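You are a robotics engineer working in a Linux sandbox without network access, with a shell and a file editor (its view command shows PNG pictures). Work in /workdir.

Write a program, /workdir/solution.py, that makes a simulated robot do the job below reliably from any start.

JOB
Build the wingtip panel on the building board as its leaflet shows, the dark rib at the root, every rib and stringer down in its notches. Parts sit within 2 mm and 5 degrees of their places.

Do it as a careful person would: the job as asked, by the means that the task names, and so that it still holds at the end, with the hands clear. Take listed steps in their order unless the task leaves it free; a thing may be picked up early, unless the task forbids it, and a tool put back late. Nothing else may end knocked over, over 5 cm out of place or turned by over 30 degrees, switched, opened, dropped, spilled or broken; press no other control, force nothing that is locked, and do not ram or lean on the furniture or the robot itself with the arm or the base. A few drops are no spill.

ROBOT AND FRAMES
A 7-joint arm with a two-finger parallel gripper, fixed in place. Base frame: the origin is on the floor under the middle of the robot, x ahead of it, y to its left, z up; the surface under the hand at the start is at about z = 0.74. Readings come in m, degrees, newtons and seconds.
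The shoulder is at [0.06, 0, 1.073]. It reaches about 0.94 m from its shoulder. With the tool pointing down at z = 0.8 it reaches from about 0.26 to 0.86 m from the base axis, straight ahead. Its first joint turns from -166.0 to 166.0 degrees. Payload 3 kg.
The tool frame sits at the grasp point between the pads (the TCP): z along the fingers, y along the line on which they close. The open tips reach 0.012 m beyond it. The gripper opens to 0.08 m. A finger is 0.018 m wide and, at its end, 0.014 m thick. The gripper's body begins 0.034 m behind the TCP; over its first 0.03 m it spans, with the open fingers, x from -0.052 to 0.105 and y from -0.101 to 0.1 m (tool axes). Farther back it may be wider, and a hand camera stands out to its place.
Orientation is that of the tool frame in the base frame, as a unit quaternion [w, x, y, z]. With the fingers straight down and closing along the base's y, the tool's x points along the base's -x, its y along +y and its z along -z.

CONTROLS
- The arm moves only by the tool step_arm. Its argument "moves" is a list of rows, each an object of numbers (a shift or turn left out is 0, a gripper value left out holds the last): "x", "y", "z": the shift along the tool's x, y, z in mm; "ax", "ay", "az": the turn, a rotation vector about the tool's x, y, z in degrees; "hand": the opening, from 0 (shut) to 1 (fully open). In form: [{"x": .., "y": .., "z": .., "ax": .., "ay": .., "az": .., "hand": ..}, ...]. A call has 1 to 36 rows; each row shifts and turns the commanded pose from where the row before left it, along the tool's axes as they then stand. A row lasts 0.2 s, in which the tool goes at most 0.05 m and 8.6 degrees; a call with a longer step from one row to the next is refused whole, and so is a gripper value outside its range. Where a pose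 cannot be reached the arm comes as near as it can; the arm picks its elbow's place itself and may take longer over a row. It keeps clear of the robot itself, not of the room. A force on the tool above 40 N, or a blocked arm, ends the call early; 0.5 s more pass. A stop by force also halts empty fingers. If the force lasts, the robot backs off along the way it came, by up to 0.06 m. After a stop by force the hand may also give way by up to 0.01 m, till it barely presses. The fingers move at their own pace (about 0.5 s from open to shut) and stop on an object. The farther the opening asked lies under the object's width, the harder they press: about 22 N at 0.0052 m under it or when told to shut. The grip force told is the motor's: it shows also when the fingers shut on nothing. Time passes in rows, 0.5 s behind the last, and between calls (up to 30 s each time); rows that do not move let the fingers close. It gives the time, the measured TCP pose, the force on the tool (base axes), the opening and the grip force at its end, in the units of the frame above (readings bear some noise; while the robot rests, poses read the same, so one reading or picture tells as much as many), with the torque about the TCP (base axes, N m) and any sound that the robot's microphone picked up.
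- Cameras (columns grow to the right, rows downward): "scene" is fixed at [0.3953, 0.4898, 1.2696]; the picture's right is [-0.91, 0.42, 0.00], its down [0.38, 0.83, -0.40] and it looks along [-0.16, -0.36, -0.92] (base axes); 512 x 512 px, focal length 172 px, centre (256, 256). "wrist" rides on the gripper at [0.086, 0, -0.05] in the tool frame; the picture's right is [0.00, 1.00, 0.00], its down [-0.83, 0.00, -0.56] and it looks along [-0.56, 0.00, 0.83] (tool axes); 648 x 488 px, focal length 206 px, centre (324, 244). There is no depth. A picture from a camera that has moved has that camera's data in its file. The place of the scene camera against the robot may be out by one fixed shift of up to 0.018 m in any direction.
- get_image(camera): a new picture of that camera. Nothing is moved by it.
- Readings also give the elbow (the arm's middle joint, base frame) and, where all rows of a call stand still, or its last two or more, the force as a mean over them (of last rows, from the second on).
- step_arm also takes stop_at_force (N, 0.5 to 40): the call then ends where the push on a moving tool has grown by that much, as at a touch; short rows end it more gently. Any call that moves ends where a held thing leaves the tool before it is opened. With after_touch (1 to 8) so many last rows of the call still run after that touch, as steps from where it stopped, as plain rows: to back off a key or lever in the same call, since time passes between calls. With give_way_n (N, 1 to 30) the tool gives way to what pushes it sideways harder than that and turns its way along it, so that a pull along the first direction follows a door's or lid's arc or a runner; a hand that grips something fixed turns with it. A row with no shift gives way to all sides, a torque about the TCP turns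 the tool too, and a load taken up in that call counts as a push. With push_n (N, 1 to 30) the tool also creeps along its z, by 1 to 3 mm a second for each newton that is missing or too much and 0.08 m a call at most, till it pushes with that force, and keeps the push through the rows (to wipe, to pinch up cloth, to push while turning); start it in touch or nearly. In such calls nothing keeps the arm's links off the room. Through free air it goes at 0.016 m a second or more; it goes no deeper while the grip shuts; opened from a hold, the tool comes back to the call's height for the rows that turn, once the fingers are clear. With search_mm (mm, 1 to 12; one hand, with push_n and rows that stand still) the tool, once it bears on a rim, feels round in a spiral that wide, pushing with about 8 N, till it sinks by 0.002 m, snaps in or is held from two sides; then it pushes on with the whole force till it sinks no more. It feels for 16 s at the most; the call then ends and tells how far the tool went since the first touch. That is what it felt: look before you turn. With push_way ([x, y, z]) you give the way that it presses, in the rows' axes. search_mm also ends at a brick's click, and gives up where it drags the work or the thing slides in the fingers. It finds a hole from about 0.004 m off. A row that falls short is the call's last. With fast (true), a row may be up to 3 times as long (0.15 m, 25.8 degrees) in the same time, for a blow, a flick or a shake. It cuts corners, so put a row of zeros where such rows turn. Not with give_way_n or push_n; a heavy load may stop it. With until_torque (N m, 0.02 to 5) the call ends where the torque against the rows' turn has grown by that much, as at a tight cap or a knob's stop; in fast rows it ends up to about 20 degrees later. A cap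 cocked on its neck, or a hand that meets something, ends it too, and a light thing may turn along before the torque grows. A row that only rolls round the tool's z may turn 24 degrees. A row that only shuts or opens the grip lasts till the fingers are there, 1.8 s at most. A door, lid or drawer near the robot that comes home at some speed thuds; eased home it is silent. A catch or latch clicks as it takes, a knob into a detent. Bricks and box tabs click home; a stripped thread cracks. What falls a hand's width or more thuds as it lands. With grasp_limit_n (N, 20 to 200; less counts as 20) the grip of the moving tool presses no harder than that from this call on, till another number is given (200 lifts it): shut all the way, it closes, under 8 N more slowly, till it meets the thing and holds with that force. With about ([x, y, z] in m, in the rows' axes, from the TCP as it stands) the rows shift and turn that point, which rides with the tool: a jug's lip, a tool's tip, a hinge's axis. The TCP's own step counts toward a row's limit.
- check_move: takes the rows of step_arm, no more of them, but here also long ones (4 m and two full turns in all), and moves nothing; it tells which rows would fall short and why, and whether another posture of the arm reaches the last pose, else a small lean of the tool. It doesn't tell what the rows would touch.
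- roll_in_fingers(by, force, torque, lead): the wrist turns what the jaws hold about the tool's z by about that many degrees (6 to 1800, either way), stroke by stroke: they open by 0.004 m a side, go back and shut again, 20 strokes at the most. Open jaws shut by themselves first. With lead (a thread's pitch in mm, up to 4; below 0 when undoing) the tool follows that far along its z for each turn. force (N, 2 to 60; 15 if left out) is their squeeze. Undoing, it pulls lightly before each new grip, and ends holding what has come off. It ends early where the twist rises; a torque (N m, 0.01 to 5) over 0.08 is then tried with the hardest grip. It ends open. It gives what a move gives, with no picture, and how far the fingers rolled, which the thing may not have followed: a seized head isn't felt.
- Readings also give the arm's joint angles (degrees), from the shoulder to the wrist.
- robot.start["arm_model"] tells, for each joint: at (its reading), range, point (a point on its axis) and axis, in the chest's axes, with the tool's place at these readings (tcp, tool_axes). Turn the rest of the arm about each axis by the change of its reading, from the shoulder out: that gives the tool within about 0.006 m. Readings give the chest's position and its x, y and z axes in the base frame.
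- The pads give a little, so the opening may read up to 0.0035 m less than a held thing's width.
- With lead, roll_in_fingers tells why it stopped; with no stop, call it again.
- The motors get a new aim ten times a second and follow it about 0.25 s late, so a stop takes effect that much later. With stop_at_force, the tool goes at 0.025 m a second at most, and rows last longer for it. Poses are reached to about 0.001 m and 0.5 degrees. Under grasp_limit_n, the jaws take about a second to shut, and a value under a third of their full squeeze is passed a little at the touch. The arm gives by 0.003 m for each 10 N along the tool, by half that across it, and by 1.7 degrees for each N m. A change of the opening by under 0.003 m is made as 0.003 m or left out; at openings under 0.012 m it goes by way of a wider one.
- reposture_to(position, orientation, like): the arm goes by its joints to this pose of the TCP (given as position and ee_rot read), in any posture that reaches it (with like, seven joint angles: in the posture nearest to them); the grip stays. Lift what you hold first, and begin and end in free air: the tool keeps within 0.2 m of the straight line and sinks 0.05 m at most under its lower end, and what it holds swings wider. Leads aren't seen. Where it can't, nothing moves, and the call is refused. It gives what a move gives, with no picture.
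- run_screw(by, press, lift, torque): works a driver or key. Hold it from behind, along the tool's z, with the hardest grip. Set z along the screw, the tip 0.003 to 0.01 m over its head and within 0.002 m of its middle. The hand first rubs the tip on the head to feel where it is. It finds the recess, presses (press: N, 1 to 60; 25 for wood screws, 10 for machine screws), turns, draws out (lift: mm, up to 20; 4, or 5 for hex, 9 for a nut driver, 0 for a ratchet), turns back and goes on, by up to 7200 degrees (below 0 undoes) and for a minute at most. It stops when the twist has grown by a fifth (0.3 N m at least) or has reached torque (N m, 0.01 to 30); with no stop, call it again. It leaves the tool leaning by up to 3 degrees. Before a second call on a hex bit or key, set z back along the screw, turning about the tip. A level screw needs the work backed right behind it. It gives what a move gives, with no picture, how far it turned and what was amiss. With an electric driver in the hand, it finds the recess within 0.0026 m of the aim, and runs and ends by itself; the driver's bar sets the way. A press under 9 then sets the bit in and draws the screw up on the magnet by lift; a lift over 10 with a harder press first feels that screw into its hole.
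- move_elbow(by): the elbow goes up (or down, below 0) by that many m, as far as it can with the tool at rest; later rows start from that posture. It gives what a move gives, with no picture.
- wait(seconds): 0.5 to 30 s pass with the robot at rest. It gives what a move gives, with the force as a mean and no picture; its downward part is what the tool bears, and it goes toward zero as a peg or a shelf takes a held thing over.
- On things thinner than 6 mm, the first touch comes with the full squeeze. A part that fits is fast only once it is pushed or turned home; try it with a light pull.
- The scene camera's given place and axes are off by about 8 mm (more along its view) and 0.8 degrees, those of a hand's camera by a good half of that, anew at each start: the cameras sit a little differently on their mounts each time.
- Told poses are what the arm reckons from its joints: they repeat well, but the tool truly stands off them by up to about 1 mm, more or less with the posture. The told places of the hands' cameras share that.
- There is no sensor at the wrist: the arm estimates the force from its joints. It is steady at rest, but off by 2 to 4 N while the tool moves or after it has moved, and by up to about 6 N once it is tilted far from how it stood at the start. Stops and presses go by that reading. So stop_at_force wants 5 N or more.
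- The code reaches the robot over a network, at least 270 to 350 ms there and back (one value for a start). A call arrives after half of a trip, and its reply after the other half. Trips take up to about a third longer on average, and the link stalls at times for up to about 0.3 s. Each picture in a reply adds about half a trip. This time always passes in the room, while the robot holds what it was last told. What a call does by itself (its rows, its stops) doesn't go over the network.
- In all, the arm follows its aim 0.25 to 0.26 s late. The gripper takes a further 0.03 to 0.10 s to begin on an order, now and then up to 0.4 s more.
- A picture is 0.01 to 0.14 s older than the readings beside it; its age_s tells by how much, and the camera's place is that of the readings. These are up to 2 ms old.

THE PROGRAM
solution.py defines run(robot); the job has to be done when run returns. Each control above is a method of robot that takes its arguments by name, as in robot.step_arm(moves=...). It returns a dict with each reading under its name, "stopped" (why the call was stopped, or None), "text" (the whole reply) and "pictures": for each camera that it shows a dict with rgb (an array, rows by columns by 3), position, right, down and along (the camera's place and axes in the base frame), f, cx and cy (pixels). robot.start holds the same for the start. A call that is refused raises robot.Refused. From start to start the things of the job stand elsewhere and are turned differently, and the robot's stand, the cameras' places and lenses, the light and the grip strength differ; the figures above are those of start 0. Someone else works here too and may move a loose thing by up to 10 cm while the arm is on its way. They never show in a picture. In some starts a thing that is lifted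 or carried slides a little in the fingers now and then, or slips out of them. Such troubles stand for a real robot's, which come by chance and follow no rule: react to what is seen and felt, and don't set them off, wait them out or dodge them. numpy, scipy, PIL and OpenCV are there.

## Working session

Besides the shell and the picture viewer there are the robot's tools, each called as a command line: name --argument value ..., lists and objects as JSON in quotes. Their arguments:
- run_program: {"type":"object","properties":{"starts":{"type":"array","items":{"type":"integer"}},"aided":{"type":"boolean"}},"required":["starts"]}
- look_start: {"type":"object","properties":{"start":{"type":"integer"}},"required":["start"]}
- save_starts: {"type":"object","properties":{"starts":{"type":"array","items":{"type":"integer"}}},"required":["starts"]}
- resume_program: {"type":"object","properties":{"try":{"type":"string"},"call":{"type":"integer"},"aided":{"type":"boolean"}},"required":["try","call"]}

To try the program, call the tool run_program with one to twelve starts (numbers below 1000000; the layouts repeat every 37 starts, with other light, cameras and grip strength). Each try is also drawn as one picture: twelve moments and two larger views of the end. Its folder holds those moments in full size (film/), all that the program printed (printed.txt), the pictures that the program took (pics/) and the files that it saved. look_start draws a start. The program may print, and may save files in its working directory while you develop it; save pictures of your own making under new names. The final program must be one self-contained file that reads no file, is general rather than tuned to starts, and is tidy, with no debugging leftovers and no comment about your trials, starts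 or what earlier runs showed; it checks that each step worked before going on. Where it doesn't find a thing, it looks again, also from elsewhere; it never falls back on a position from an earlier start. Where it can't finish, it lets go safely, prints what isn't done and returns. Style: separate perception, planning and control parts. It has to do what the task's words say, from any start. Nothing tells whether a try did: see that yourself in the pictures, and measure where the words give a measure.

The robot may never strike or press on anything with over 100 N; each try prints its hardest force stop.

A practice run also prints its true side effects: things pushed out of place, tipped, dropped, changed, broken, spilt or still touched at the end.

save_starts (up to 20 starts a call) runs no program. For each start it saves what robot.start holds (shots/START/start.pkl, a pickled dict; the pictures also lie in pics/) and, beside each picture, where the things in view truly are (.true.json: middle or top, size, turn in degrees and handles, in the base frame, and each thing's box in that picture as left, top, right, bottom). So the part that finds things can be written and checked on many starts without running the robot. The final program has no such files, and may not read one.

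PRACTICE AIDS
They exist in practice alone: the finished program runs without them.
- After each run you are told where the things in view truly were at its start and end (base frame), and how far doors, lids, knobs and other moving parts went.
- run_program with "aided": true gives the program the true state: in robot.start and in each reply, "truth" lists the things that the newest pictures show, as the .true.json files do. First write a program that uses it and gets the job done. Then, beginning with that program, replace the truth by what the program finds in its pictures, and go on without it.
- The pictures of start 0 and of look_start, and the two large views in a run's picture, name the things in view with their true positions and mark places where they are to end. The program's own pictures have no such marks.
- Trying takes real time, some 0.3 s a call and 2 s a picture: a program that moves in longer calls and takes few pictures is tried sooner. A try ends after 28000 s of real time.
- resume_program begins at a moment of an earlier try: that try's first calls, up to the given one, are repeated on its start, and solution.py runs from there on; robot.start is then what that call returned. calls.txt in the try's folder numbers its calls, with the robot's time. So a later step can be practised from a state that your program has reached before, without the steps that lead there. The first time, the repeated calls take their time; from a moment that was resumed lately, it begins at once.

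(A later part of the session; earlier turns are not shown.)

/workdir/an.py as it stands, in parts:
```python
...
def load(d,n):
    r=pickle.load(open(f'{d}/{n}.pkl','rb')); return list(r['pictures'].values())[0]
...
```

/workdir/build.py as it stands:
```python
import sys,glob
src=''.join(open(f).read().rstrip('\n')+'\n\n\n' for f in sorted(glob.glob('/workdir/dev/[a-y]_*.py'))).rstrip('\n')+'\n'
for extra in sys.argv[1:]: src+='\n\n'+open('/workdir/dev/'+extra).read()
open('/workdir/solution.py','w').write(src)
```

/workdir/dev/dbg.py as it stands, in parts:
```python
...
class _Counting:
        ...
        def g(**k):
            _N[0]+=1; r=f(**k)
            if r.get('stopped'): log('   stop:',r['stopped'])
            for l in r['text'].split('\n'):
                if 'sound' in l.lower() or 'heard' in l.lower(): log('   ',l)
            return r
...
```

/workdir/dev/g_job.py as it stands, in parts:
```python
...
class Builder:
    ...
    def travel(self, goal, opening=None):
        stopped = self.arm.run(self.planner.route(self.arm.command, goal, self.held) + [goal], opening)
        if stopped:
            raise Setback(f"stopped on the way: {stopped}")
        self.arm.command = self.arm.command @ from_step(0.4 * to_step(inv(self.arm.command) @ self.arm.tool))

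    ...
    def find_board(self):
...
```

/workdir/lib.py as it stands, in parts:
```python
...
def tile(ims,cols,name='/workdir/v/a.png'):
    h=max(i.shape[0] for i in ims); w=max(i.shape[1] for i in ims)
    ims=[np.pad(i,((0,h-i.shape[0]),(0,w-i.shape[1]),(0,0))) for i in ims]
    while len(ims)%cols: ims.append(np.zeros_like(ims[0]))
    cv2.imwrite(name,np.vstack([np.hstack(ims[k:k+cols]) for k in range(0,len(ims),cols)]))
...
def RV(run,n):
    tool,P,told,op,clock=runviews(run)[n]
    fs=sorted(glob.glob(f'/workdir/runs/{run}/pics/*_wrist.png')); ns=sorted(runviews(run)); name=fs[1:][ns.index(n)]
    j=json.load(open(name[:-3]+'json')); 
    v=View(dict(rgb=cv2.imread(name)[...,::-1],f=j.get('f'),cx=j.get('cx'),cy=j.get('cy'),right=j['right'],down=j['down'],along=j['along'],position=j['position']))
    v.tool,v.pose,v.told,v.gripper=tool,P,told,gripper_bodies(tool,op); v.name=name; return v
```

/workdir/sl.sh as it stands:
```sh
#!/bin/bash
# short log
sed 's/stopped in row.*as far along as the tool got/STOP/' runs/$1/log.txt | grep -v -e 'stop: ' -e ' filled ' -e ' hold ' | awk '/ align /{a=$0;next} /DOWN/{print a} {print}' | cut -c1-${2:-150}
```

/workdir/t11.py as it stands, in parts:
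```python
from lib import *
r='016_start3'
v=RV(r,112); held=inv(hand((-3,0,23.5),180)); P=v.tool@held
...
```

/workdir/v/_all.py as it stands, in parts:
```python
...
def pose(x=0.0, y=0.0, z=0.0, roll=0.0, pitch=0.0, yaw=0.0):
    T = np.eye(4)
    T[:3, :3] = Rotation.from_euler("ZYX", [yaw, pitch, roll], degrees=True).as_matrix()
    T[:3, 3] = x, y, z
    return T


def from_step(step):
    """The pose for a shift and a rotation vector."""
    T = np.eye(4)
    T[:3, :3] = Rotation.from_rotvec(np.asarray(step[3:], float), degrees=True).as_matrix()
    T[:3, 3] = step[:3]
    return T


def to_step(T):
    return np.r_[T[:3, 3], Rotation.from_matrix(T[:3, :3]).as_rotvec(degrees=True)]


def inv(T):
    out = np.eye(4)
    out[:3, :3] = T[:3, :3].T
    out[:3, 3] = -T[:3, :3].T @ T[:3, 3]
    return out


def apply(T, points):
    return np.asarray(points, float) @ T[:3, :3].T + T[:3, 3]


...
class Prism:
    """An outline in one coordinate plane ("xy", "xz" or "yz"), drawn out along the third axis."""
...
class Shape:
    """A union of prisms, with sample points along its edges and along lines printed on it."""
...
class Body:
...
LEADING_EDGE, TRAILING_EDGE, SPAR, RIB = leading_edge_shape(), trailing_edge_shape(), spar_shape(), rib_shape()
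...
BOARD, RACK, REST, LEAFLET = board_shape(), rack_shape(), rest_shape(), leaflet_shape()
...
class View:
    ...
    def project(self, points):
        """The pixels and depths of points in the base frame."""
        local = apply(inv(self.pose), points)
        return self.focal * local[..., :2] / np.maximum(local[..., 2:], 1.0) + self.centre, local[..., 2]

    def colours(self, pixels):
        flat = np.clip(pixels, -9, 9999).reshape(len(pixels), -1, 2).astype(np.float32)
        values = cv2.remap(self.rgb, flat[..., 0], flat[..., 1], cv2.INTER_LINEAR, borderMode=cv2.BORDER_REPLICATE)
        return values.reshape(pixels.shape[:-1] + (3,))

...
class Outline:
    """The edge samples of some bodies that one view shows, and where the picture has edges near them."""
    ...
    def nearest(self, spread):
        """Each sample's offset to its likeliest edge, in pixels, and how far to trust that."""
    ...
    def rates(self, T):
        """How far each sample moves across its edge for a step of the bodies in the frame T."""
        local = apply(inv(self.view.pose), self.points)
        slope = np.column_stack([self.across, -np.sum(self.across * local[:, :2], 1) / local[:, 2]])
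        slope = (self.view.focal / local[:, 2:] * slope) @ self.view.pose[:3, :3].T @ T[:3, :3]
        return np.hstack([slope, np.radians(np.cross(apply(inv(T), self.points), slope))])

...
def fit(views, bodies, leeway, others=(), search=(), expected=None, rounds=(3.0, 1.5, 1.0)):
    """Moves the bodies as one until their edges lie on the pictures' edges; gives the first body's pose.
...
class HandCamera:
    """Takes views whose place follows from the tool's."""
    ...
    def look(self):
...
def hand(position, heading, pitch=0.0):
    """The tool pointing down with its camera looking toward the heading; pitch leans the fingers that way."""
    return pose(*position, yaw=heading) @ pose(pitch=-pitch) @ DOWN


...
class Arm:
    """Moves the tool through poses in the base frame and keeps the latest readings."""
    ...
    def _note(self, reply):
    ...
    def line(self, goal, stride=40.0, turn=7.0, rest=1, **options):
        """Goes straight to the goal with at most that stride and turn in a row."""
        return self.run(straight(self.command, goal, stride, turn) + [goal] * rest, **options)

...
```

```bash
cd /workdir && ./sl.sh 018_start0 | head -20; cat > t12.py <<'E'
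from lib import *
r='018_start3'
S=pickle.load(open(f'runs/{r}/side.pkl','rb'))
ims=[]
for n,turn,P,name in S:
    v=RV(r,n)
    f=fit([v],[Body(RIB,P)],(2,2,1,0.3,0.3,1),[],[((0,1),(3,3))],rounds=(3,2,1.5,1))
    print(n,turn,name,to_step(inv(P)@f.pose),f.support,f.lengthwise)
    side=-2.0 if turn==90 else 2.0
    sc=10; xs=np.arange(-78,78,1/sc); zs=np.arange(34,-4,-1/sc)
    pts=np.stack(np.broadcast_arrays(xs,side,zs[:,None]),-1)
    im=np.clip(v.colours(v.project(apply(f.pose,pts))[0])[...,::-1]*1.5,0,255).astype(np.uint8).copy()
    for loop in RIB.prisms[0].loops:
        q=np.column_stack([(loop[:,0]+78)*sc,(34-loop[:,1])*sc])
        for a in q: cv2.circle(im,tuple(int(x) for x in np.rint(a*16)),30,(0,0,255),-1,cv2.LINE_AA,4)
    ims.append(im)
tile([ims[k] for k in (1,3,2,7)],1)
E
python3 t12.py
```

```text
[11] calibration [1.88 2.51 0.06 0.08 0.09 0.26] 0.35 [395.58 425.58 755.98] -51.36
[11] leaflet 0.79 [-22.58 159.21 -12.13   0.28  -0.13   5.49]
[17]   found trailing edge [599.39 248.07 753.55] 45.12 [-0.03  0.1 ] 0.86
[17]   found leading edge [716.99 159.32 739.76] 43.25 [ 0.05 -0.05] 0.79
[17]   found spar [747.41 124.45 739.67] 49.66 [-1.06  0.07] 0.72
[17]   found stringer [651.45 195.9  754.09] 45.02 [-0.27  0.01] 0.89
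[17]   found stringer [627.85 219.28 754.56] 45.07 [ 0.01 -0.1 ] 0.88
[21]   found trailing edge [599.87 247.48 754.84] 45.13 [-0.42  0.18] 0.88
[21]   found leading edge [716.08 159.19 741.02] 43.20 [0.03 0.18] 0.78
[21]   found spar [746.56 124.86 740.25] 49.52 [-0.63  0.37] 0.74
[21]   found stringer [628.11 219.28 755.26] 45.07 [ 0.06 -0.05] 0.83
[21]   found stringer [651.41 196.2  755.7 ] 45.08 [ 0.03 -0.1 ] 0.82
[25]   found trailing edge [599.88 247.56 754.07] 45.06 [-0.26 -0.08] 0.85
[25]   found leading edge [717.09 159.17 739.31] 43.33 [ 0.33 -0.31] 0.81
[25]   found spar [747.68 124.6  738.9 ] 49.77 [ 0.06 -0.1 ] 0.77
[25]   found stringer [651.43 195.87 753.67] 45.12 [ 0.03 -0.21] 0.84
[25]   found stringer [627.89 219.18 753.43] 45.09 [ 0.1  -0.13] 0.83
[25] Traceback (most recent call last):
  File "solution.py", line 1316, in run
    try: _run(_Counting(robot))
26 90 rib [-0.1   0.01 -0.12  0.16 -0.04  0.01] 0.9340215595018582 0.8943901141930288
28 90 rib [-0.24 -0.19 -0.46  0.1  -0.04  0.05] 0.8830446535257415 0.8783246045137743
30 90 rib [-0.54  0.17 -0.    0.08 -0.    0.02] 0.9037777057887532 0.8254947927424787
32 90 rib [-0.07  0.33 -0.03  0.16 -0.02  0.01] 0.9031200163499221 0.868840331584682
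34 90 rib [-0.21  0.22 -0.23  0.07 -0.06  0.01] 0.8955929508850691 0.8545640368606474
36 -90 rib [ 0.19  0.44  0.52  0.02  0.01 -0.11] 0.8854230296701385 0.7521751411384822Traceback (most recent call last):
  File "/workdir/t12.py", line 17, in <module>
    tile([ims[k] for k in (1,3,2,7)],1)
          ~~~^^^
IndexError: list index out of range
```

View /workdir/v/a.png

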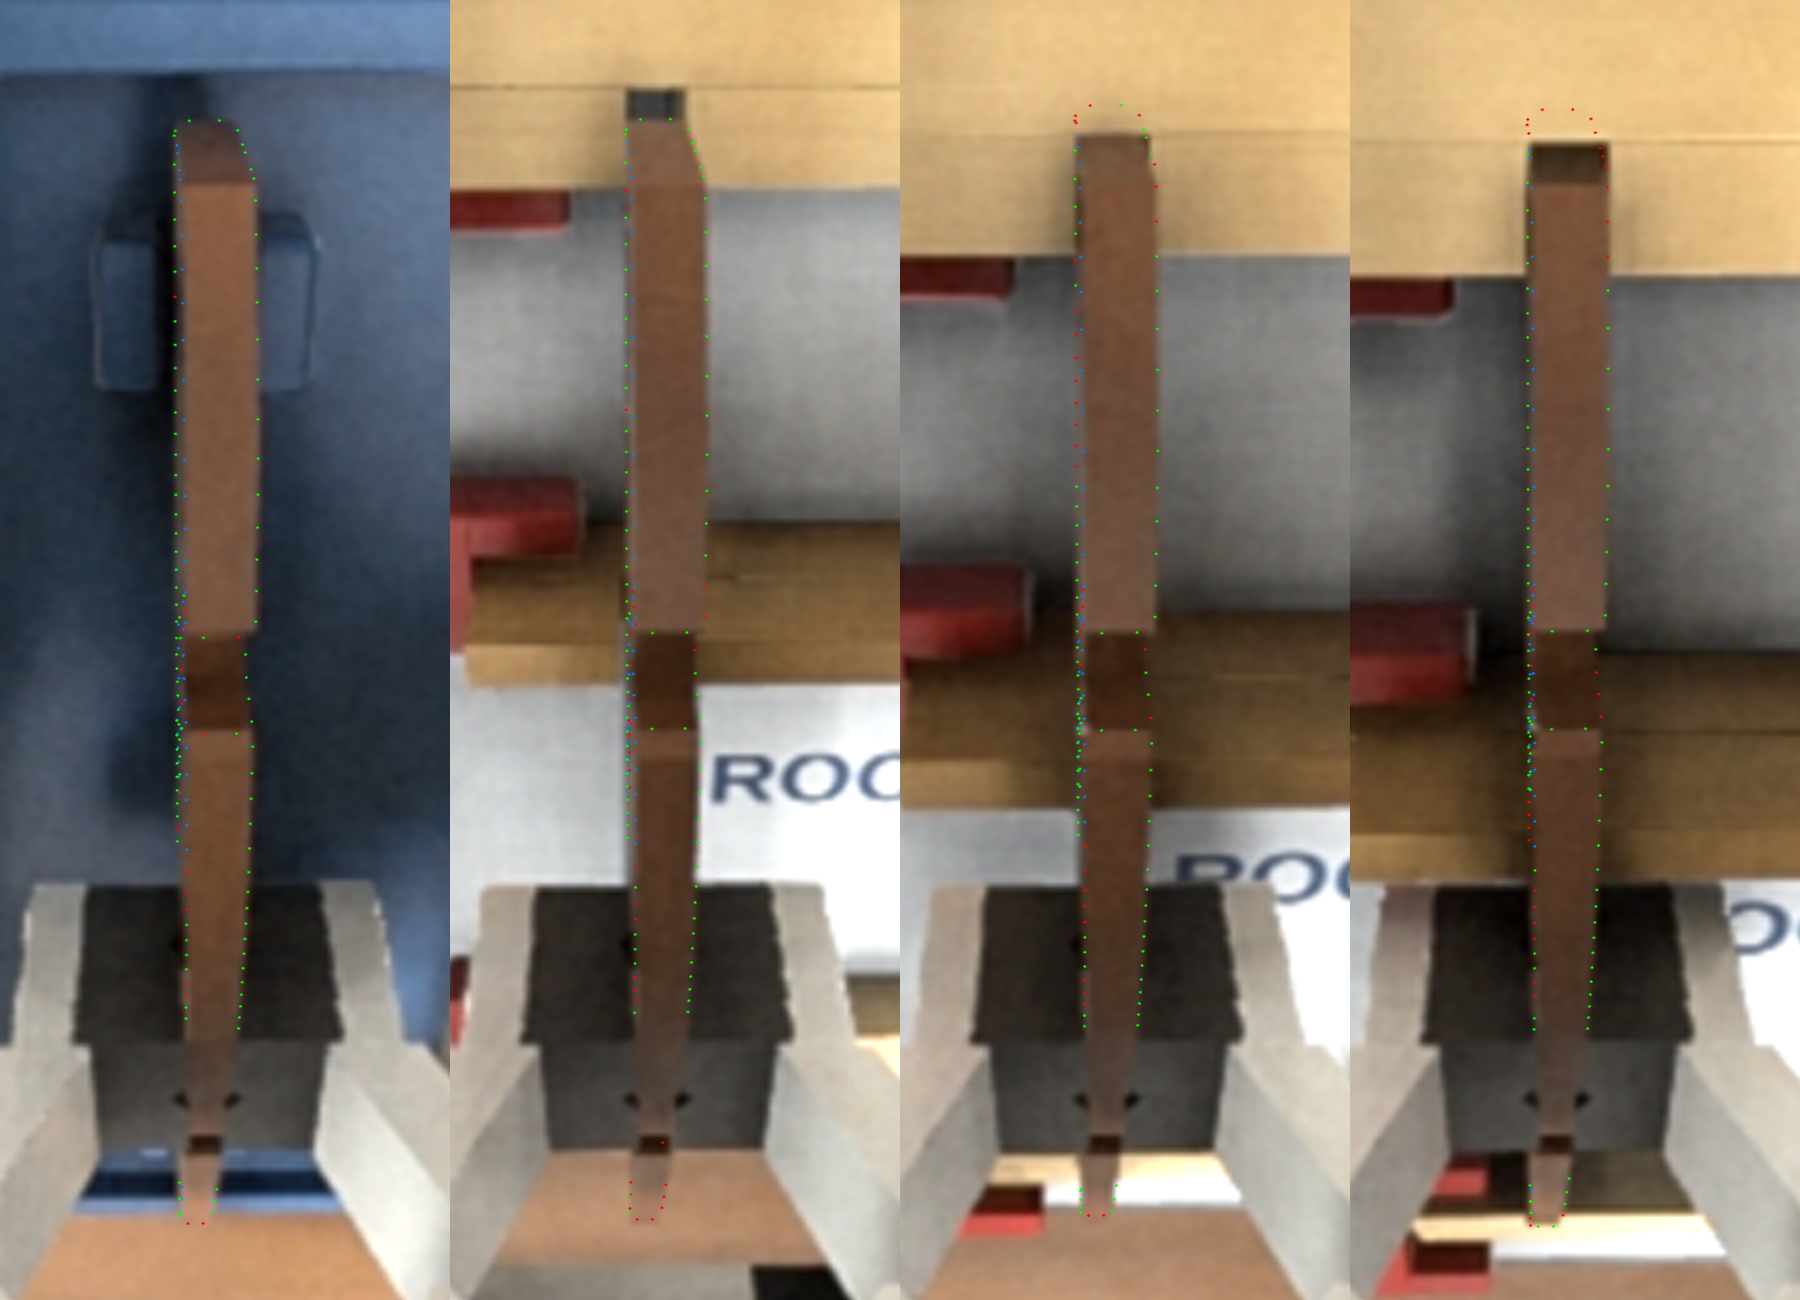

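```bash
cd /workdir && sed -i 's/(1,3,2,7)/(1,3,2,4)/' t12.py && python3 t12.py >/dev/null
```

```text
(no output)
```

View /workdir/v/a.png

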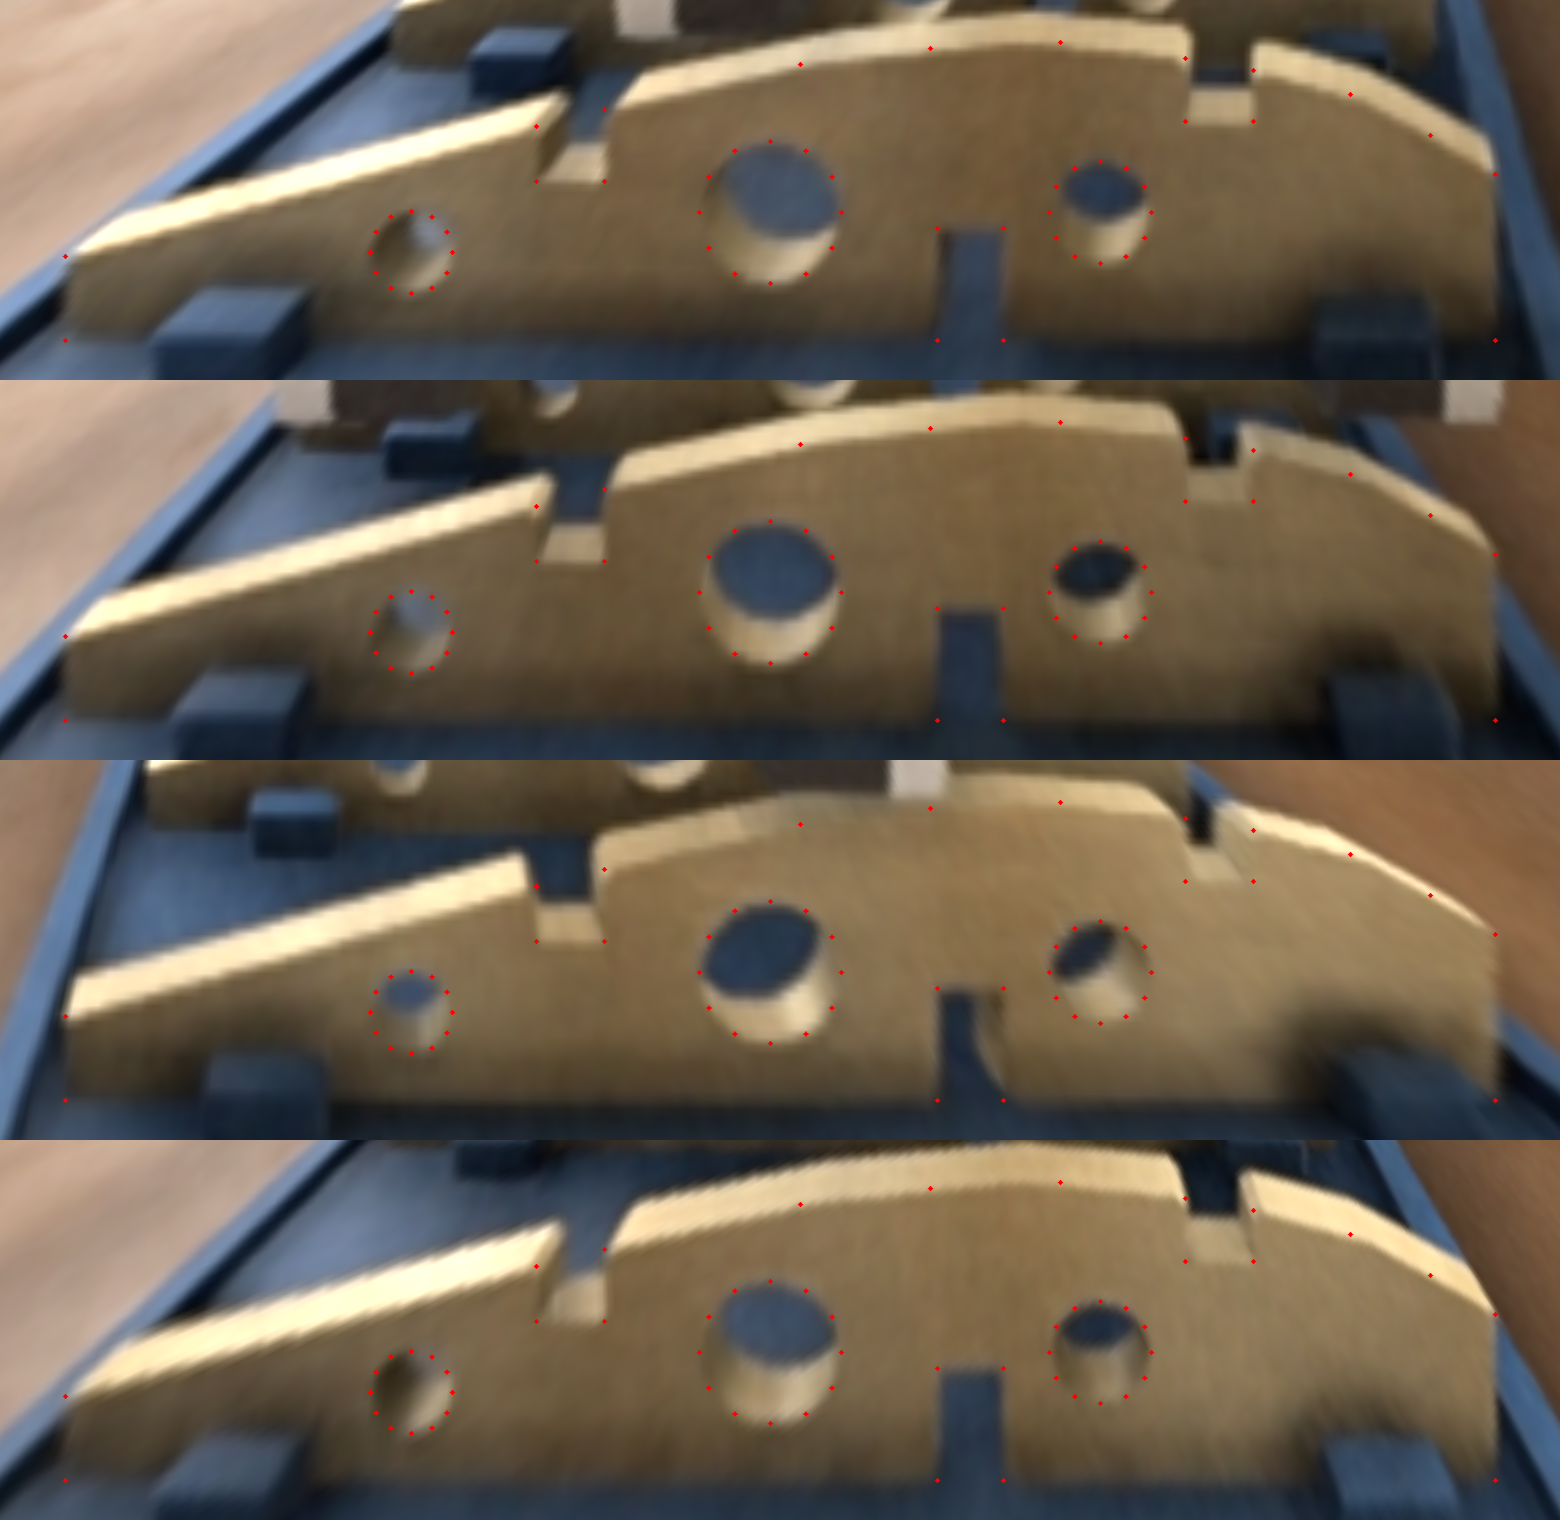

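```bash
cd /workdir && cat > t13.py <<'E'
from lib import *
Shape.SPACING=0.7
r='018_start3'
S=pickle.load(open(f'runs/{r}/side.pkl','rb'))
VS=[(RV(r,n),P) for n,_,P,_ in S]
for n in (97,112,130,178):
    v=RV('016_start3',n); VS.append((v,v.tool@inv(hand((-3,0,23.5),180))@from_step([-1,0,.5,.5,.8,.3])))
names=dict(tail=-71.5,tz=8.4,r0=-24.4,r0z=21.4,rf=15.9,r1=-17.6,r1z=23.2,az=25.9,bz=27.7,cz=29.2,dz=29.9,ez=29.4,f0=40.5,f0z=28.5,ff=21.9,f1=47.3,f1z=27.2,gx=58,gz=24.4,nose=71.5,nz=16.6,s1=22.3,sz=11.2,s0=15.7,h=2.1,mz=15.2)
def outl(p):
    p=dict(zip(names,p)); g=type('P',(),p)
    return np.array([(g.tail,0),(g.tail,g.tz),(-47,g.mz),(g.r0,g.r0z),(g.r0,g.rf),(g.r1,g.rf),(g.r1,g.r1z),(-7,g.az),(2,g.bz),(15,g.cz),(25,g.dz),(33,g.ez),(g.f0,g.f0z),(g.f0,g.ff),(g.f1,g.ff),(g.f1,g.f1z),(g.gx,g.gz),(g.nose,g.nz),(g.nose,0),(g.s1,0),(g.s1,g.sz),(g.s0,g.sz),(g.s0,0)]),g.h
p0=np.array(list(names.values()),float); p=p0.copy(); poses=[P for _,P in VS]; holes=RIB.prisms[0].loops[1:]
for it in range(6):
    O,h=outl(p); sh=Shape([Prism('xz',O,-h,h,holes)],wooden=True); sh.is_sharp|=np.sum(sh.normals[0]*sh.normals[1],1)<0.65
    dO=np.array([outl(p+e)[0]-O for e in np.eye(len(p))])
    rows=[];rhs=[];W=[]
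    for k,(v,_) in enumerate(VS):
        poses[k]=fit([v],[Body(sh,poses[k])],(2,2,2,1,1,1),rounds=(2,1,1) if it==0 else (1,)).pose
        o=Outline(v,[Body(sh,poses[k])],[]); off,tr=o.nearest(1.0); R=o.rates(poses[k]); q=apply(inv(poses[k]),o.points)
        A,B=O,np.roll(O,-1,0); d=B-A; t=np.clip(np.einsum('nij,ij->ni',q[:,None,[0,2]]-A,d)/(d*d).sum(1),0,1)
        dist=np.linalg.norm(q[:,None,[0,2]]-A-t[...,None]*d,axis=2); e=dist.argmin(1); tt=t[np.arange(len(e)),e]; on=dist.min(1)<0.05
        D=dO[:,e]*(1-tt)[:,None]+dO[:,(e+1)%len(O)]*tt[:,None]
        J=(D[...,0]*R[:,0]+D[...,1]*R[:,2]).T*on[:,None]; J[:,list(names).index('h')]=R[:,1]*q[:,1]/h
        px=o.pixels+off[:,None]*o.across; sg=np.tanh((v.colours(px+1.5*o.across).mean(1)-v.colours(px-1.5*o.across).mean(1))/15)
        Z=np.zeros((len(o),6*len(VS))); Z[:,6*k:6*k+6]=R
        rows.append(np.hstack([J,sg[:,None],Z])); rhs.append(off); W.append(o.weights*tr/(1+(off/0.5)**2)**2/0.3**2)
    A=np.vstack(rows); b=np.concatenate(rhs); w=np.concatenate(W); n=len(p)
    pri=np.r_[np.full(n,1/0.5**2),1,np.full(6*len(VS),0.5)]; pri[0]=pri[list(names).index('nose')]=1/0.02**2
    H=A.T@(A*w[:,None])+np.diag(pri); x=np.linalg.solve(H,A.T@(w*b)-pri*np.r_[p-p0,np.zeros(len(pri)-n)])
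    p+=x[:n]
    for k in range(len(VS)): poses[k]=poses[k]@from_step(x[n+1+6*k:n+7+6*k])
sd=np.sqrt(np.diag(np.linalg.inv(H)))
print('bias',x[n],'rms',np.sqrt(np.sum(w*(b-A@x)**2)/w.sum()))
print(' '.join(f'{k}={a:.2f}({s:.2f})' for k,a,s in zip(names,p,sd)))
for (v,_),P in zip(VS[-4:],poses[-4:]): print(to_step(inv(v.tool@inv(hand((-3,0,23.5),180)))@P))
E
python3 t13.py
```

```text
bias -0.008920372799448954 rms 0.15691143055919307
tail=-71.50(0.02) tz=8.36(0.06) r0=-24.49(0.08) r0z=21.47(0.05) rf=15.94(0.06) r1=-17.51(0.06) r1z=23.08(0.06) az=25.50(0.05) bz=27.54(0.05) cz=29.08(0.05) dz=29.84(0.05) ez=29.04(0.06) f0=40.57(0.05) f0z=28.31(0.07) ff=21.85(0.06) f1=47.33(0.05) f1z=26.96(0.06) gx=58.55(0.22) gz=24.09(0.11) nose=71.50(0.02) nz=16.81(0.06) s1=22.26(0.06) sz=11.13(0.07) s0=15.82(0.06) h=2.14(0.01) mz=15.15(0.04)
[-1.23  0.07  0.91  0.7   1.45  0.3 ]
[-1.09  0.02  1.06  0.35  1.47  0.3 ]
[-1.11 -0.    1.05  0.34  1.48  0.32]
[-1.09  0.15  1.07  0.55  1.53  0.25]
```

```bash
cd /workdir && cat dev/e4.py; cut -c1-220 runs/015_start3/log.txt | head -60; python3 - <<'E'
import pickle,glob
print(open('/workdir/runs/016_start3/calls.txt').read().split('\n')[110:116])
E
```

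```text
np.set_printoptions(suppress=True,linewidth=200,precision=2)
def log(*a): pass
def keep(*a): pass
def run(robot):
    L=open('log.txt','w',buffering=1)
    arm=Arm(robot); cam=HandCamera(arm); G=hand((400,440,850),-44)
    arm.line(G,rest=2)
    def series(tag,make,n=10,**k):
        E=[]
        for i in range(n):
            arm.run(make(i),**k); v=cam.look(); E.append(to_step(inv(G)@v.tool))
        E=np.array(E); print(tag,'mean',E.mean(0),'std',E.std(0),file=L); print('   x',E[:,0],'\n   y',E[:,1],'\n   yaw',E[:,5],file=L)
    series('same aside x2',lambda i:[G@pose(2,0,0),G,G])
    series('same aside diag+yaw',lambda i:[G@pose(1.5,1.5,0,yaw=0.8),G,G])
    series('same aside slow',lambda i:[G@pose(1.5*a,1.5*a,0,yaw=0.8*a) for a in (1,.7,.4,.2,.1,0,0)])
    series('same aside big',lambda i:[G@pose(6*a,6*a,0,yaw=3*a) for a in (1,.5,0,0)])
    series('up down',lambda i:[G@pose(0,0,-3),G,G])
    series('decay',lambda i:[G@pose(a,a,a,yaw=a/2) for a in (2,-1.5,1.1,-.8,.6,-.45,.3,-.2,.1,0)])
    series('decay2',lambda i:[G@pose(a,a,a,yaw=a/2) for b in (2,-1.3,.9,-.6,.4,-.2,0) for a in (b,b)])
    series('yaw only',lambda i:[G@pose(yaw=1),G,G])
    series('one row',lambda i:[G@pose(.1*(-1)**i,0,0)])
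same aside x2 mean [ 0.45 -0.13 -0.17  0.05 -0.24 -0.03] std [0.32 0.1  0.05 0.   0.   0.  ]
   x [0.07 0.28 0.   0.21 0.78 0.78 0.78 0.78 0.71 0.14] 
   y [ 0.07  0.   -0.14 -0.07 -0.2  -0.2  -0.2  -0.2  -0.27 -0.14] 
   yaw [-0.03 -0.03 -0.03 -0.03 -0.03 -0.03 -0.03 -0.03 -0.03 -0.03]
same aside diag+yaw mean [ 0.61 -0.16  0.14 -0.25 -0.01  0.04] std [0.2  0.1  0.09 0.12 0.08 0.06]
   x [0.5  0.5  0.5  0.5  0.57 0.36 0.5  0.92 0.99 0.78] 
   y [-0.2  -0.2  -0.2  -0.06  0.01 -0.21 -0.06 -0.2  -0.12 -0.34] 
   yaw [-0.04 -0.04  0.    0.04  0.08  0.11  0.14  0.01  0.04  0.07]
same aside slow mean [-0.65  0.89  0.5  -0.18 -0.01  0.11] std [0.83 0.67 0.14 0.05 0.02 0.03]
   x [ 0.78 -0.15 -0.22 -0.36  0.13 -1.08 -0.52 -1.51 -1.58 -2.01] 
   y [-0.34  0.28  0.35  0.63  0.57  1.04  1.48  1.6   1.53  1.8 ] 
   yaw [0.09 0.1  0.11 0.09 0.08 0.09 0.12 0.13 0.15 0.17]
same aside big mean [-1.93  2.02  0.1   0.08 -0.09  0.18] std [0.2  0.4  0.32 0.05 0.03 0.09]
   x [-1.58 -2.01 -1.73 -2.08 -1.81 -2.07 -2.02 -1.67 -2.17 -2.16] 
   y [1.53 1.8  1.95 1.73 2.44 1.31 2.37 2.45 2.51 2.08] 
   yaw [0.04 0.2  0.14 0.27 0.02 0.29 0.21 0.23 0.16 0.27]
up down mean [-2.21  1.98 -0.14  0.08 -0.15  0.28] std [0.06 0.09 0.15 0.   0.   0.  ]
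   x [-2.23 -2.23 -2.16 -2.23 -2.16 -2.16 -2.16 -2.15 -2.3  -2.3 ] 
   y [2.15 2.01 2.08 2.01 1.94 1.94 1.94 1.8  1.94 1.94] 
   yaw [0.28 0.28 0.28 0.28 0.28 0.28 0.28 0.28 0.28 0.28]
decay mean [-2.66  2.5   0.03 -0.05 -0.04  0.04] std [0.34 0.29 0.09 0.09 0.02 0.05]
   x [-2.66 -2.52 -2.15 -2.16 -2.52 -2.59 -3.09 -2.66 -3.09 -3.16] 
   y [2.43 2.43 1.8  2.37 2.71 2.36 2.56 2.71 2.85 2.77] 
   yaw [ 0.07  0.07  0.07  0.08  0.05  0.    0.05 -0.05 -0.03  0.1 ]
decay2 mean [-3.11  2.87  0.03  0.16 -0.08 -0.17] std [0.24 0.31 0.29 0.03 0.01 0.08]
   x [-3.17 -2.81 -3.17 -2.74 -3.44 -3.3  -3.3  -3.31 -3.01 -2.81] 
   y [3.2  2.85 3.48 2.92 2.49 2.91 2.77 3.05 2.35 2.71] 
   yaw [-0.26 -0.25 -0.22 -0.17 -0.12 -0.2  -0.14 -0.08 -0.   -0.23]
yaw only mean [-3.19  2.77  0.01  0.09 -0.06  0.07] std [0.17 0.31 0.26 0.01 0.   0.07]
   x [-3.02 -3.09 -3.23 -3.3  -3.37 -3.22 -3.3  -3.44 -2.89 -3.03] 
   y [2.78 2.7  2.7  2.77 2.7  2.42 2.49 2.49 3.34 3.34] 
   yaw [ 0.07  0.13  0.01  0.08 -0.06  0.19  0.06  0.13  0.01  0.08]
one row mean [-3.03  3.34  0.27  0.11 -0.05  0.08] std [0.   0.   0.05 0.   0.   0.  ]
   x [-3.03 -3.03 -3.03 -3.03 -3.03 -3.03 -3.03 -3.03 -3.03 -3.03] 
   y [3.34 3.34 3.34 3.34 3.34 3.34 3.34 3.34 3.34 3.34] 
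   yaw [0.08 0.08 0.08 0.08 0.08 0.08 0.08 0.08 0.08 0.08]
['111 194.1 s get_image', '112 195.8 s step_arm', '113 196.2 s get_image', '114 199.6 s step_arm', '115 200.0 s get_image', '116 202.3 s step_arm']
```

```bash
cd /workdir && cat > dev/e6.py <<'E'
np.set_printoptions(suppress=True,linewidth=200,precision=2)
def log(*a): pass
def keep(*a): pass
def run(robot):
    L=open('log.txt','w',buffering=1)
    arm=Arm(robot); cam=HandCamera(arm); G=hand((600,0,850),0)
    arm.line(G,rest=2)
    rng=np.random.default_rng(1)
    def series(tag,make,n=8,pic=False,scale=(1,1,0,0),**k):
        E=[]
        for i in range(n):
            d=rng.uniform(-0.6,0.6,4)*scale; T=G@pose(*d[:3],yaw=d[3])
            r=make(T)
            if r is not None: arm.run(r,**k)
            tool=cam.look().tool if pic else arm.tool
            E.append(np.r_[to_step(inv(T)@tool),d,arm.joints[2]])
        E=np.array(E); print(tag,'mean',E.mean(0)[:6],'std',E.std(0)[:6],file=L)
        for j,nm in ((0,'x'),(1,'y'),(2,'z'),(5,'yaw')):
            if j<5 or pic: print('   ',nm,E[:,j],' asked',E[:,6+min(j,3)],file=L)
        print('    j3',E[:,10],file=L)
    series('direct',lambda T:[T,T])
    series('z10',lambda T:[T@pose(z=-10),T,T])
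    series('z30',lambda T:[T@pose(z=-30),T,T])
    series('x10',lambda T:[T@pose(10),T,T])
    series('xy10 z10',lambda T:[T@pose(8,8,-10),T@pose(z=-10),T@pose(z=-10),T,T])
    series('xyz30',lambda T:[T@pose(20,20,-20),T,T])
    series('yaw8',lambda T:[T@pose(yaw=7),T,T],pic=True,scale=(1,1,0,0.4))
    series('yaw8 z10',lambda T:[T@pose(z=-10,yaw=7),T@pose(z=-10),T@pose(z=-10),T,T],pic=True,scale=(1,1,0,0.4))
    series('yaw by z10',lambda T:[T@pose(z=-10),T,T],pic=True,scale=(1,1,0,0.4))
    def rep(T):
        q=Rotation.from_matrix(T[:3,:3]).as_quat()
        try: arm._note(robot.reposture_to(position=list(T[:3,3]/1000),orientation=[q[3],*q[:3]],like=list(arm.joints)))
        except robot.Refused as e: print('refused',e,file=L)
        arm.command=T
    series('reposture',rep,pic=True,scale=(1,1,0,0.4))
    series('z10 after',lambda T:[T@pose(z=-10),T,T])
E
python3 build.py e6.py
```

```text
(no output)
```

run_program --starts '[14]'

```text
start 14: the program ran to its end; ended at 155 s after 121 calls; force stops 0; side effects: none; picture: runs/019_start14/film.png
truly, at the start (base frame, m): building board middle [0.471, 0.413, 0.752], turned -136.0 degrees; leading edge strip middle [0.594, 0.308, 0.763], turned 48.0 degrees; trailing edge strip middle [0.627, 0.277, 0.759], turned 48.0 degrees; slotted spar middle [0.708, 0.205, 0.765], turned 48.0 degrees; dark root rib middle [0.207, 0.656, 0.763], turned -57.0 degrees; wing rib middle [0.17, 0.713, 0.763], turned -57.0 degrees; wing rib middle [0.151, 0.742, 0.763], turned -57.0 degrees; wing rib middle [0.188, 0.685, 0.763], turned -57.0 degrees; wing rib middle [0.226, 0.628, 0.763], turned -57.0 degrees; wing rib middle [0.244, 0.599, 0.763], turned -57.0 degrees; square stringer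 middle [0.657, 0.251, 0.757], turned 48.0 degrees; square stringer middle [0.682, 0.228, 0.757], turned 48.0 degrees; rib holder middle [0.198, 0.67, 0.747], turned -57.0 degrees
truly, at the end (base frame, m): building board middle [0.471, 0.413, 0.752], turned -136.0 degrees; leading edge strip middle [0.594, 0.308, 0.763], turned 48.0 degrees; trailing edge strip middle [0.627, 0.277, 0.759], turned 48.0 degrees; slotted spar middle [0.708, 0.205, 0.765], turned 48.0 degrees; dark root rib middle [0.207, 0.656, 0.763], turned -57.0 degrees; wing rib middle [0.17, 0.713, 0.763], turned -57.0 degrees; wing rib middle [0.151, 0.742, 0.763], turned -57.0 degrees; wing rib middle [0.188, 0.685, 0.763], turned -57.0 degrees; wing rib middle [0.226, 0.628, 0.763], turned -57.0 degrees; wing rib middle [0.244, 0.599, 0.763], turned -57.0 degrees; square stringer middle [0.657, 0.251, 0.757], turned 48.0 degrees; square stringer middle [0.682, 0.228, 0.757], turned 48.0 degrees; strip rest middle [0.65, 0.257, 0.751], turned 48.0 degrees
```

```bash
cd /workdir && cat runs/019_start14/log.txt
```

```text
direct mean [-0.13  0.39 -0.1   0.    0.    0.  ] std [0.33 0.27 0.1  0.   0.   0.  ]
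    x [ 0.29 -0.67 -0.46 -0.4  -0.16  0.3  -0.05  0.11]  asked [ 0.01 -0.23  0.06 -0.2  -0.44  0.3   0.55 -0.41]
    y [0.26 0.49 0.07 0.05 0.52 0.96 0.33 0.44]  asked [ 0.54 -0.09 -0.57  0.35 -0.12 -0.26  0.27  0.56]
    z [-0.2  0.1 -0.1  0.  -0.1 -0.2 -0.1 -0.2]  asked [-0.  0.  0. -0. -0. -0.  0.  0.]
    j3 [-25.2 -25.1 -25.2 -25.1 -25.1 -25.2 -25.2 -25.1]
z10 mean [0.12 0.56 0.09 0.   0.   0.  ] std [0.23 0.23 0.18 0.   0.   0.  ]
    x [ 0.35 -0.05  0.33  0.19 -0.38  0.07  0.17  0.27]  asked [ 0.15 -0.55  0.17  0.41 -0.42 -0.37  0.43 -0.27]
    y [0.57 0.67 0.48 0.19 0.62 0.74 0.97 0.29]  asked [ 0.33  0.03  0.42  0.01  0.38  0.36  0.43 -0.59]
    z [ 0.3  0.1  0.4  0.   0.  -0.2  0.1  0. ]  asked [ 0. -0.  0.  0.  0. -0.  0.  0.]
    j3 [-25.  -24.9 -24.8 -24.8 -24.6 -24.5 -24.4 -24.4]
z30 mean [-0.02  0.62 -0.08  0.    0.    0.  ] std [0.26 0.24 0.23 0.   0.   0.  ]
    x [ 0.5   0.03  0.03  0.09 -0.19 -0.1  -0.05 -0.48]  asked [ 0.4   0.37  0.47  0.21  0.19  0.4  -0.15 -0.12]
    y [0.36 0.74 0.19 0.6  0.71 0.72 1.02 0.59]  asked [-0.26  0.56 -0.09  0.5  -0.31 -0.52 -0.22 -0.59]
    z [-0.1 -0.1 -0.1 -0.4  0.1  0.4 -0.1 -0.3]  asked [-0. -0.  0.  0.  0.  0.  0. -0.]
    j3 [-24.2 -25.7 -25.5 -25.2 -25.  -24.7 -26.2 -26. ]
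x10 mean [0.28 0.97 0.   0.   0.03 0.  ] std [0.27 0.16 0.3  0.   0.05 0.  ]
    x [ 0.37  0.72  0.23  0.6   0.29 -0.15  0.1   0.06]  asked [-0.47  0.18  0.37  0.6  -0.29 -0.15  0.1  -0.06]
    y [1.04 1.08 1.19 0.81 0.88 0.99 1.09 0.66]  asked [ 0.16 -0.08 -0.19 -0.31  0.32 -0.09  0.41 -0.16]
    z [-0.5  0.  -0.3 -0.2  0.   0.4  0.2  0.4]  asked [-0.  0.  0. -0.  0.  0.  0. -0.]
    j3 [-25.9 -25.7 -25.6 -25.5 -25.4 -25.3 -25.2 -25.1]
xy10 z10 mean [0.12 0.57 0.03 0.   0.   0.  ] std [0.21 0.29 0.25 0.   0.   0.  ]
    x [ 0.46 -0.07 -0.02  0.11 -0.21  0.37  0.15  0.17]  asked [-0.26  0.57  0.12 -0.51  0.01  0.03 -0.25 -0.37]
    y [0.42 0.47 0.4  0.91 1.16 0.42 0.58 0.23]  asked [-0.22  0.33  0.5  -0.01  0.34 -0.42  0.42 -0.13]
    z [ 0.3  0.4  0.2 -0.2  0.  -0.3 -0.3  0.1]  asked [-0.  0.  0. -0. -0.  0. -0. -0.]
    j3 [-24.9 -26.6 -26.4 -26.3 -26.1 -26.  -25.8 -25.6]
xyz30 mean [ 0.32  0.91 -0.04  0.    0.03  0.  ] std [0.21 0.33 0.23 0.   0.05 0.  ]
    x [0.53 0.37 0.76 0.13 0.08 0.2  0.28 0.18]  asked [-0.13  0.03 -0.36  0.17 -0.58  0.3  -0.58  0.42]
    y [1.33 1.03 1.31 0.94 0.91 0.67 0.24 0.87]  asked [ 0.57 -0.23  0.59 -0.14 -0.01 -0.07 -0.24  0.13]
    z [ 0.1  0.1  0.2  0.3 -0.1 -0.3 -0.4 -0.2]  asked [ 0. -0.  0. -0.  0. -0.  0.  0.]
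    j3 [-25.5 -27.1 -26.9 -26.8 -26.7 -26.6 -26.5 -28.2]
yaw8 mean [ 0.21  0.83 -0.1  -0.01  0.02  0.01] std [0.22 0.31 0.17 0.04 0.02 0.1 ]
    x [ 0.16  0.15  0.03  0.17  0.56  0.15  0.56 -0.09]  asked [-0.16 -0.15  0.07  0.43  0.34  0.05 -0.56 -0.41]
    y [1.09 1.23 1.23 0.82 0.7  0.27 0.68 0.66]  asked [ 0.31 -0.03 -0.13  0.28 -0.3   0.33 -0.38  0.54]
    z [-0.1 -0.1 -0.1 -0.2 -0.1 -0.2 -0.3  0.3]  asked [-0. -0.  0.  0. -0.  0.  0. -0.]
    yaw [-0.04  0.05 -0.2   0.02 -0.07  0.09  0.13  0.13]  asked [-0.03 -0.13  0.05 -0.1   0.22  0.05  0.03  0.  ]
    j3 [-27.9 -27.7 -27.4 -27.3 -27.1 -26.9 -26.6 -28. ]
yaw8 z10 mean [ 0.27  0.43  0.05 -0.1  -0.14 -0.03] std [0.19 0.38 0.21 0.13 0.07 0.11]
    x [0.13 0.34 0.06 0.29 0.06 0.19 0.61 0.48]  asked [-0.43 -0.54 -0.06  0.21 -0.46 -0.29  0.29 -0.08]
    y [ 0.34  0.29  0.95 -0.21  0.27  0.18  0.62  0.98]  asked [ 0.26 -0.39  0.55  0.41 -0.17 -0.28  0.18  0.22]
    z [-0.2  0.4  0.4  0.  -0.1  0.  -0.1  0. ]  asked [-0. -0.  0.  0. -0. -0.  0. -0.]
    yaw [ 0.12  0.11 -0.12 -0.06 -0.05 -0.19  0.05 -0.11]  asked [-0.18  0.02  0.14 -0.23  0.05 -0.19 -0.22 -0.05]
    j3 [-27.8 -27.5 -27.2 -27.  -26.8 -28.5 -28.5 -28.2]
yaw by z10 mean [ 0.26  0.52  0.09  0.13 -0.15 -0.02] std [0.25 0.25 0.17 0.01 0.06 0.11]
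    x [-0.02  0.24  0.41  0.6   0.09 -0.11  0.34  0.56]  asked [-0.58 -0.04  0.39  0.3  -0.19  0.51 -0.04 -0.56]
    y [0.9  0.44 0.62 0.1  0.35 0.55 0.39 0.83]  asked [-0.5   0.46 -0.53 -0.19  0.45  0.15 -0.49  0.37]
    z [ 0.1  0.1  0.2  0.2  0.3  0.1 -0.3  0. ]  asked [-0. -0. -0. -0. -0. -0.  0.  0.]
    yaw [-0.13  0.05  0.12 -0.11  0.03  0.01 -0.22  0.06]  asked [-0.04 -0.23  0.22 -0.05 -0.2  -0.19  0.06  0.2 ]
    j3 [-28.  -27.9 -27.9 -27.7 -27.5 -27.5 -27.4 -29. ]
reposture mean [ 0.33 -0.09 -0.06  0.15 -0.   -0.09] std [0.32 0.32 0.07 0.01 0.01 0.12]
    x [ 0.2  -0.28  0.68  0.77  0.59  0.19  0.35  0.12]  asked [ 0.2  -0.52 -0.18 -0.27 -0.09  0.4   0.14  0.18]
    y [-0.23 -0.76 -0.1   0.24  0.21 -0.17 -0.2   0.3 ]  asked [ 0.23  0.56  0.31  0.06  0.09 -0.53 -0.3   0.1 ]
    z [-0.2  0.   0.   0.   0.  -0.1 -0.1 -0.1]  asked [-0.  0. -0.  0.  0. -0. -0. -0.]
    yaw [ 0.02  0.05 -0.07 -0.23 -0.21 -0.25  0.03 -0.02]  asked [-0.23  0.21 -0.16 -0.   -0.02  0.03  0.21 -0.21]
    j3 [-29.  -29.  -28.9 -28.9 -28.9 -29.  -29.  -28.9]
z10 after mean [ 0.28 -0.1  -0.17  0.23  0.   -0.23] std [0.3  0.24 0.17 0.   0.   0.  ]
    x [ 0.35  0.26  0.02  0.33  0.7  -0.31  0.61  0.24]  asked [-0.35 -0.16 -0.52  0.37  0.3  -0.39 -0.01 -0.34]
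    y [ 0.03  0.13  0.    0.28 -0.45 -0.15 -0.33 -0.33]  asked [-0.43 -0.53 -0.5  -0.28 -0.45  0.15  0.03  0.33]
    z [-0.3 -0.1 -0.3  0.2 -0.2 -0.1 -0.4 -0.2]  asked [ 0.  0. -0. -0.  0. -0. -0. -0.]
    j3 [-28.8 -28.7 -28.6 -28.4 -28.4 -28.2 -28.2 -28. ]
```

```bash
cd /workdir && cat > dev/e7.py <<'E'
def _run(robot):
    b=Builder(robot); b.find_board(); arm=b.arm; B=b.panel.pose.copy()
    G=B@hand((-84,-3,45),-90); b.travel(G)
    rng=np.random.default_rng(1)
    def true():
        v=b.camera.look(); P=B
        for k in range(2): P=fit([v],[Body(BOARD,P)],(3,3,3,1,1,1),rounds=(3,1.5,1) if k==0 else (1,)).pose
        return B@inv(P)@v.tool,v.tool
    def series(tag,make,n=8,scale=(1,1,0,0),then=None,**k):
        E=[]
        for i in range(n):
            d=rng.uniform(-0.6,0.6,4)*scale; T=G@pose(*d[:3],yaw=d[3])
            arm.run(make(T),**k); t,r=true(); row=np.r_[to_step(inv(T)@t),d,to_step(inv(t)@r)]
            if then:
                U=then(T); t2,_=true(); row[10:]=to_step(inv(U)@t2)-row[:6]
            E.append(row)
        E=np.array(E); log(tag,'mean',E.mean(0)[:6],'std',E.std(0)[:6],'| then' if then else '| reading',E.mean(0)[10:],E.std(0)[10:])
        for j,nm in ((0,'x'),(1,'y'),(5,'yaw')):
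            if j<5 or scale[3]: log('   ',nm,E[:,j],' asked',E[:,6+min(j,3)])
    def down(h):
        def f(T):
            U=T@pose(z=h); arm.line(U,stride=2,stop_at_force=7); return U
        return f
    series('direct',lambda T:[T,T])
    series('z6',lambda T:[T@pose(z=-6),T,T])
    series('xy2',lambda T:[T@pose(2,2),T,T])
    series('xy2 hold',lambda T:[T@pose(2,2),T@pose(2,2),T,T,T])
    series('xy2 z6',lambda T:[T@pose(2,2,-6),T@pose(0,0,-6),T,T],then=down(15),n=6)
    series('xyz yaw',lambda T:[T@pose(2,2,-2,yaw=1),T,T],scale=(1,1,0,0.4))
    series('xyz yaw slow',lambda T:[T@pose(2,2,-2,yaw=1),T@pose(2,2,-2,yaw=1),T@pose(1,1,-1,yaw=.5),T,T],scale=(1,1,0,0.4),then=down(15),n=6)
    series('xyz yaw rand',lambda T:[T@pose(*2*rng.choice([-1,1],3),yaw=rng.choice([-1,1])),T,T],scale=(1,1,0,0.4))
E
python3 build.py dbg.py e7.py
```

```text
(no output)
```

run_program --starts '[3]'

```text
start 3: the program ran to its end; ended at 197 s after 156 calls; force stops 0; side effects: none; picture: runs/020_start3/film.png
truly, at the start (base frame, m): building board middle [0.433, 0.484, 0.752], turned -44.0 degrees; leading edge strip middle [0.612, 0.272, 0.763], turned 67.0 degrees; trailing edge strip middle [0.654, 0.254, 0.759], turned 67.0 degrees; slotted spar middle [0.753, 0.213, 0.765], turned 67.0 degrees; dark root rib middle [0.256, 0.743, 0.763], turned -35.0 degrees; wing rib middle [0.2, 0.781, 0.763], turned -35.0 degrees; wing rib middle [0.172, 0.801, 0.763], turned -35.0 degrees; wing rib middle [0.228, 0.762, 0.763], turned -35.0 degrees; wing rib middle [0.284, 0.724, 0.763], turned -35.0 degrees; wing rib middle [0.312, 0.704, 0.763], turned -35.0 degrees; square stringer middle [0.691, 0.239, 0.757], turned 67.0 degrees; square stringer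 middle [0.721, 0.226, 0.757], turned 67.0 degrees; rib holder middle [0.242, 0.753, 0.747], turned -35.0 degrees
truly, at the end (base frame, m): building board middle [0.433, 0.484, 0.752], turned -44.0 degrees; leading edge strip middle [0.612, 0.272, 0.763], turned 67.0 degrees; trailing edge strip middle [0.654, 0.254, 0.759], turned 67.0 degrees; slotted spar middle [0.753, 0.213, 0.765], turned 67.0 degrees; dark root rib middle [0.256, 0.743, 0.763], turned -35.0 degrees; wing rib middle [0.2, 0.781, 0.763], turned -35.0 degrees; wing rib middle [0.172, 0.801, 0.763], turned -35.0 degrees; wing rib middle [0.228, 0.762, 0.763], turned -35.0 degrees; wing rib middle [0.284, 0.724, 0.763], turned -35.0 degrees; wing rib middle [0.312, 0.704, 0.763], turned -35.0 degrees; square stringer middle [0.691, 0.239, 0.757], turned 67.0 degrees; square stringer middle [0.721, 0.226, 0.757], turned 67.0 degrees; rib holder middle [0.242, 0.753, 0.747], turned -35.0 degrees; leaflet middle [0.583, 0.725, 0.873], turned -46.0 degrees; strip rest middle [0.681, 0.243, 0.751], turned 67.0 degrees
```

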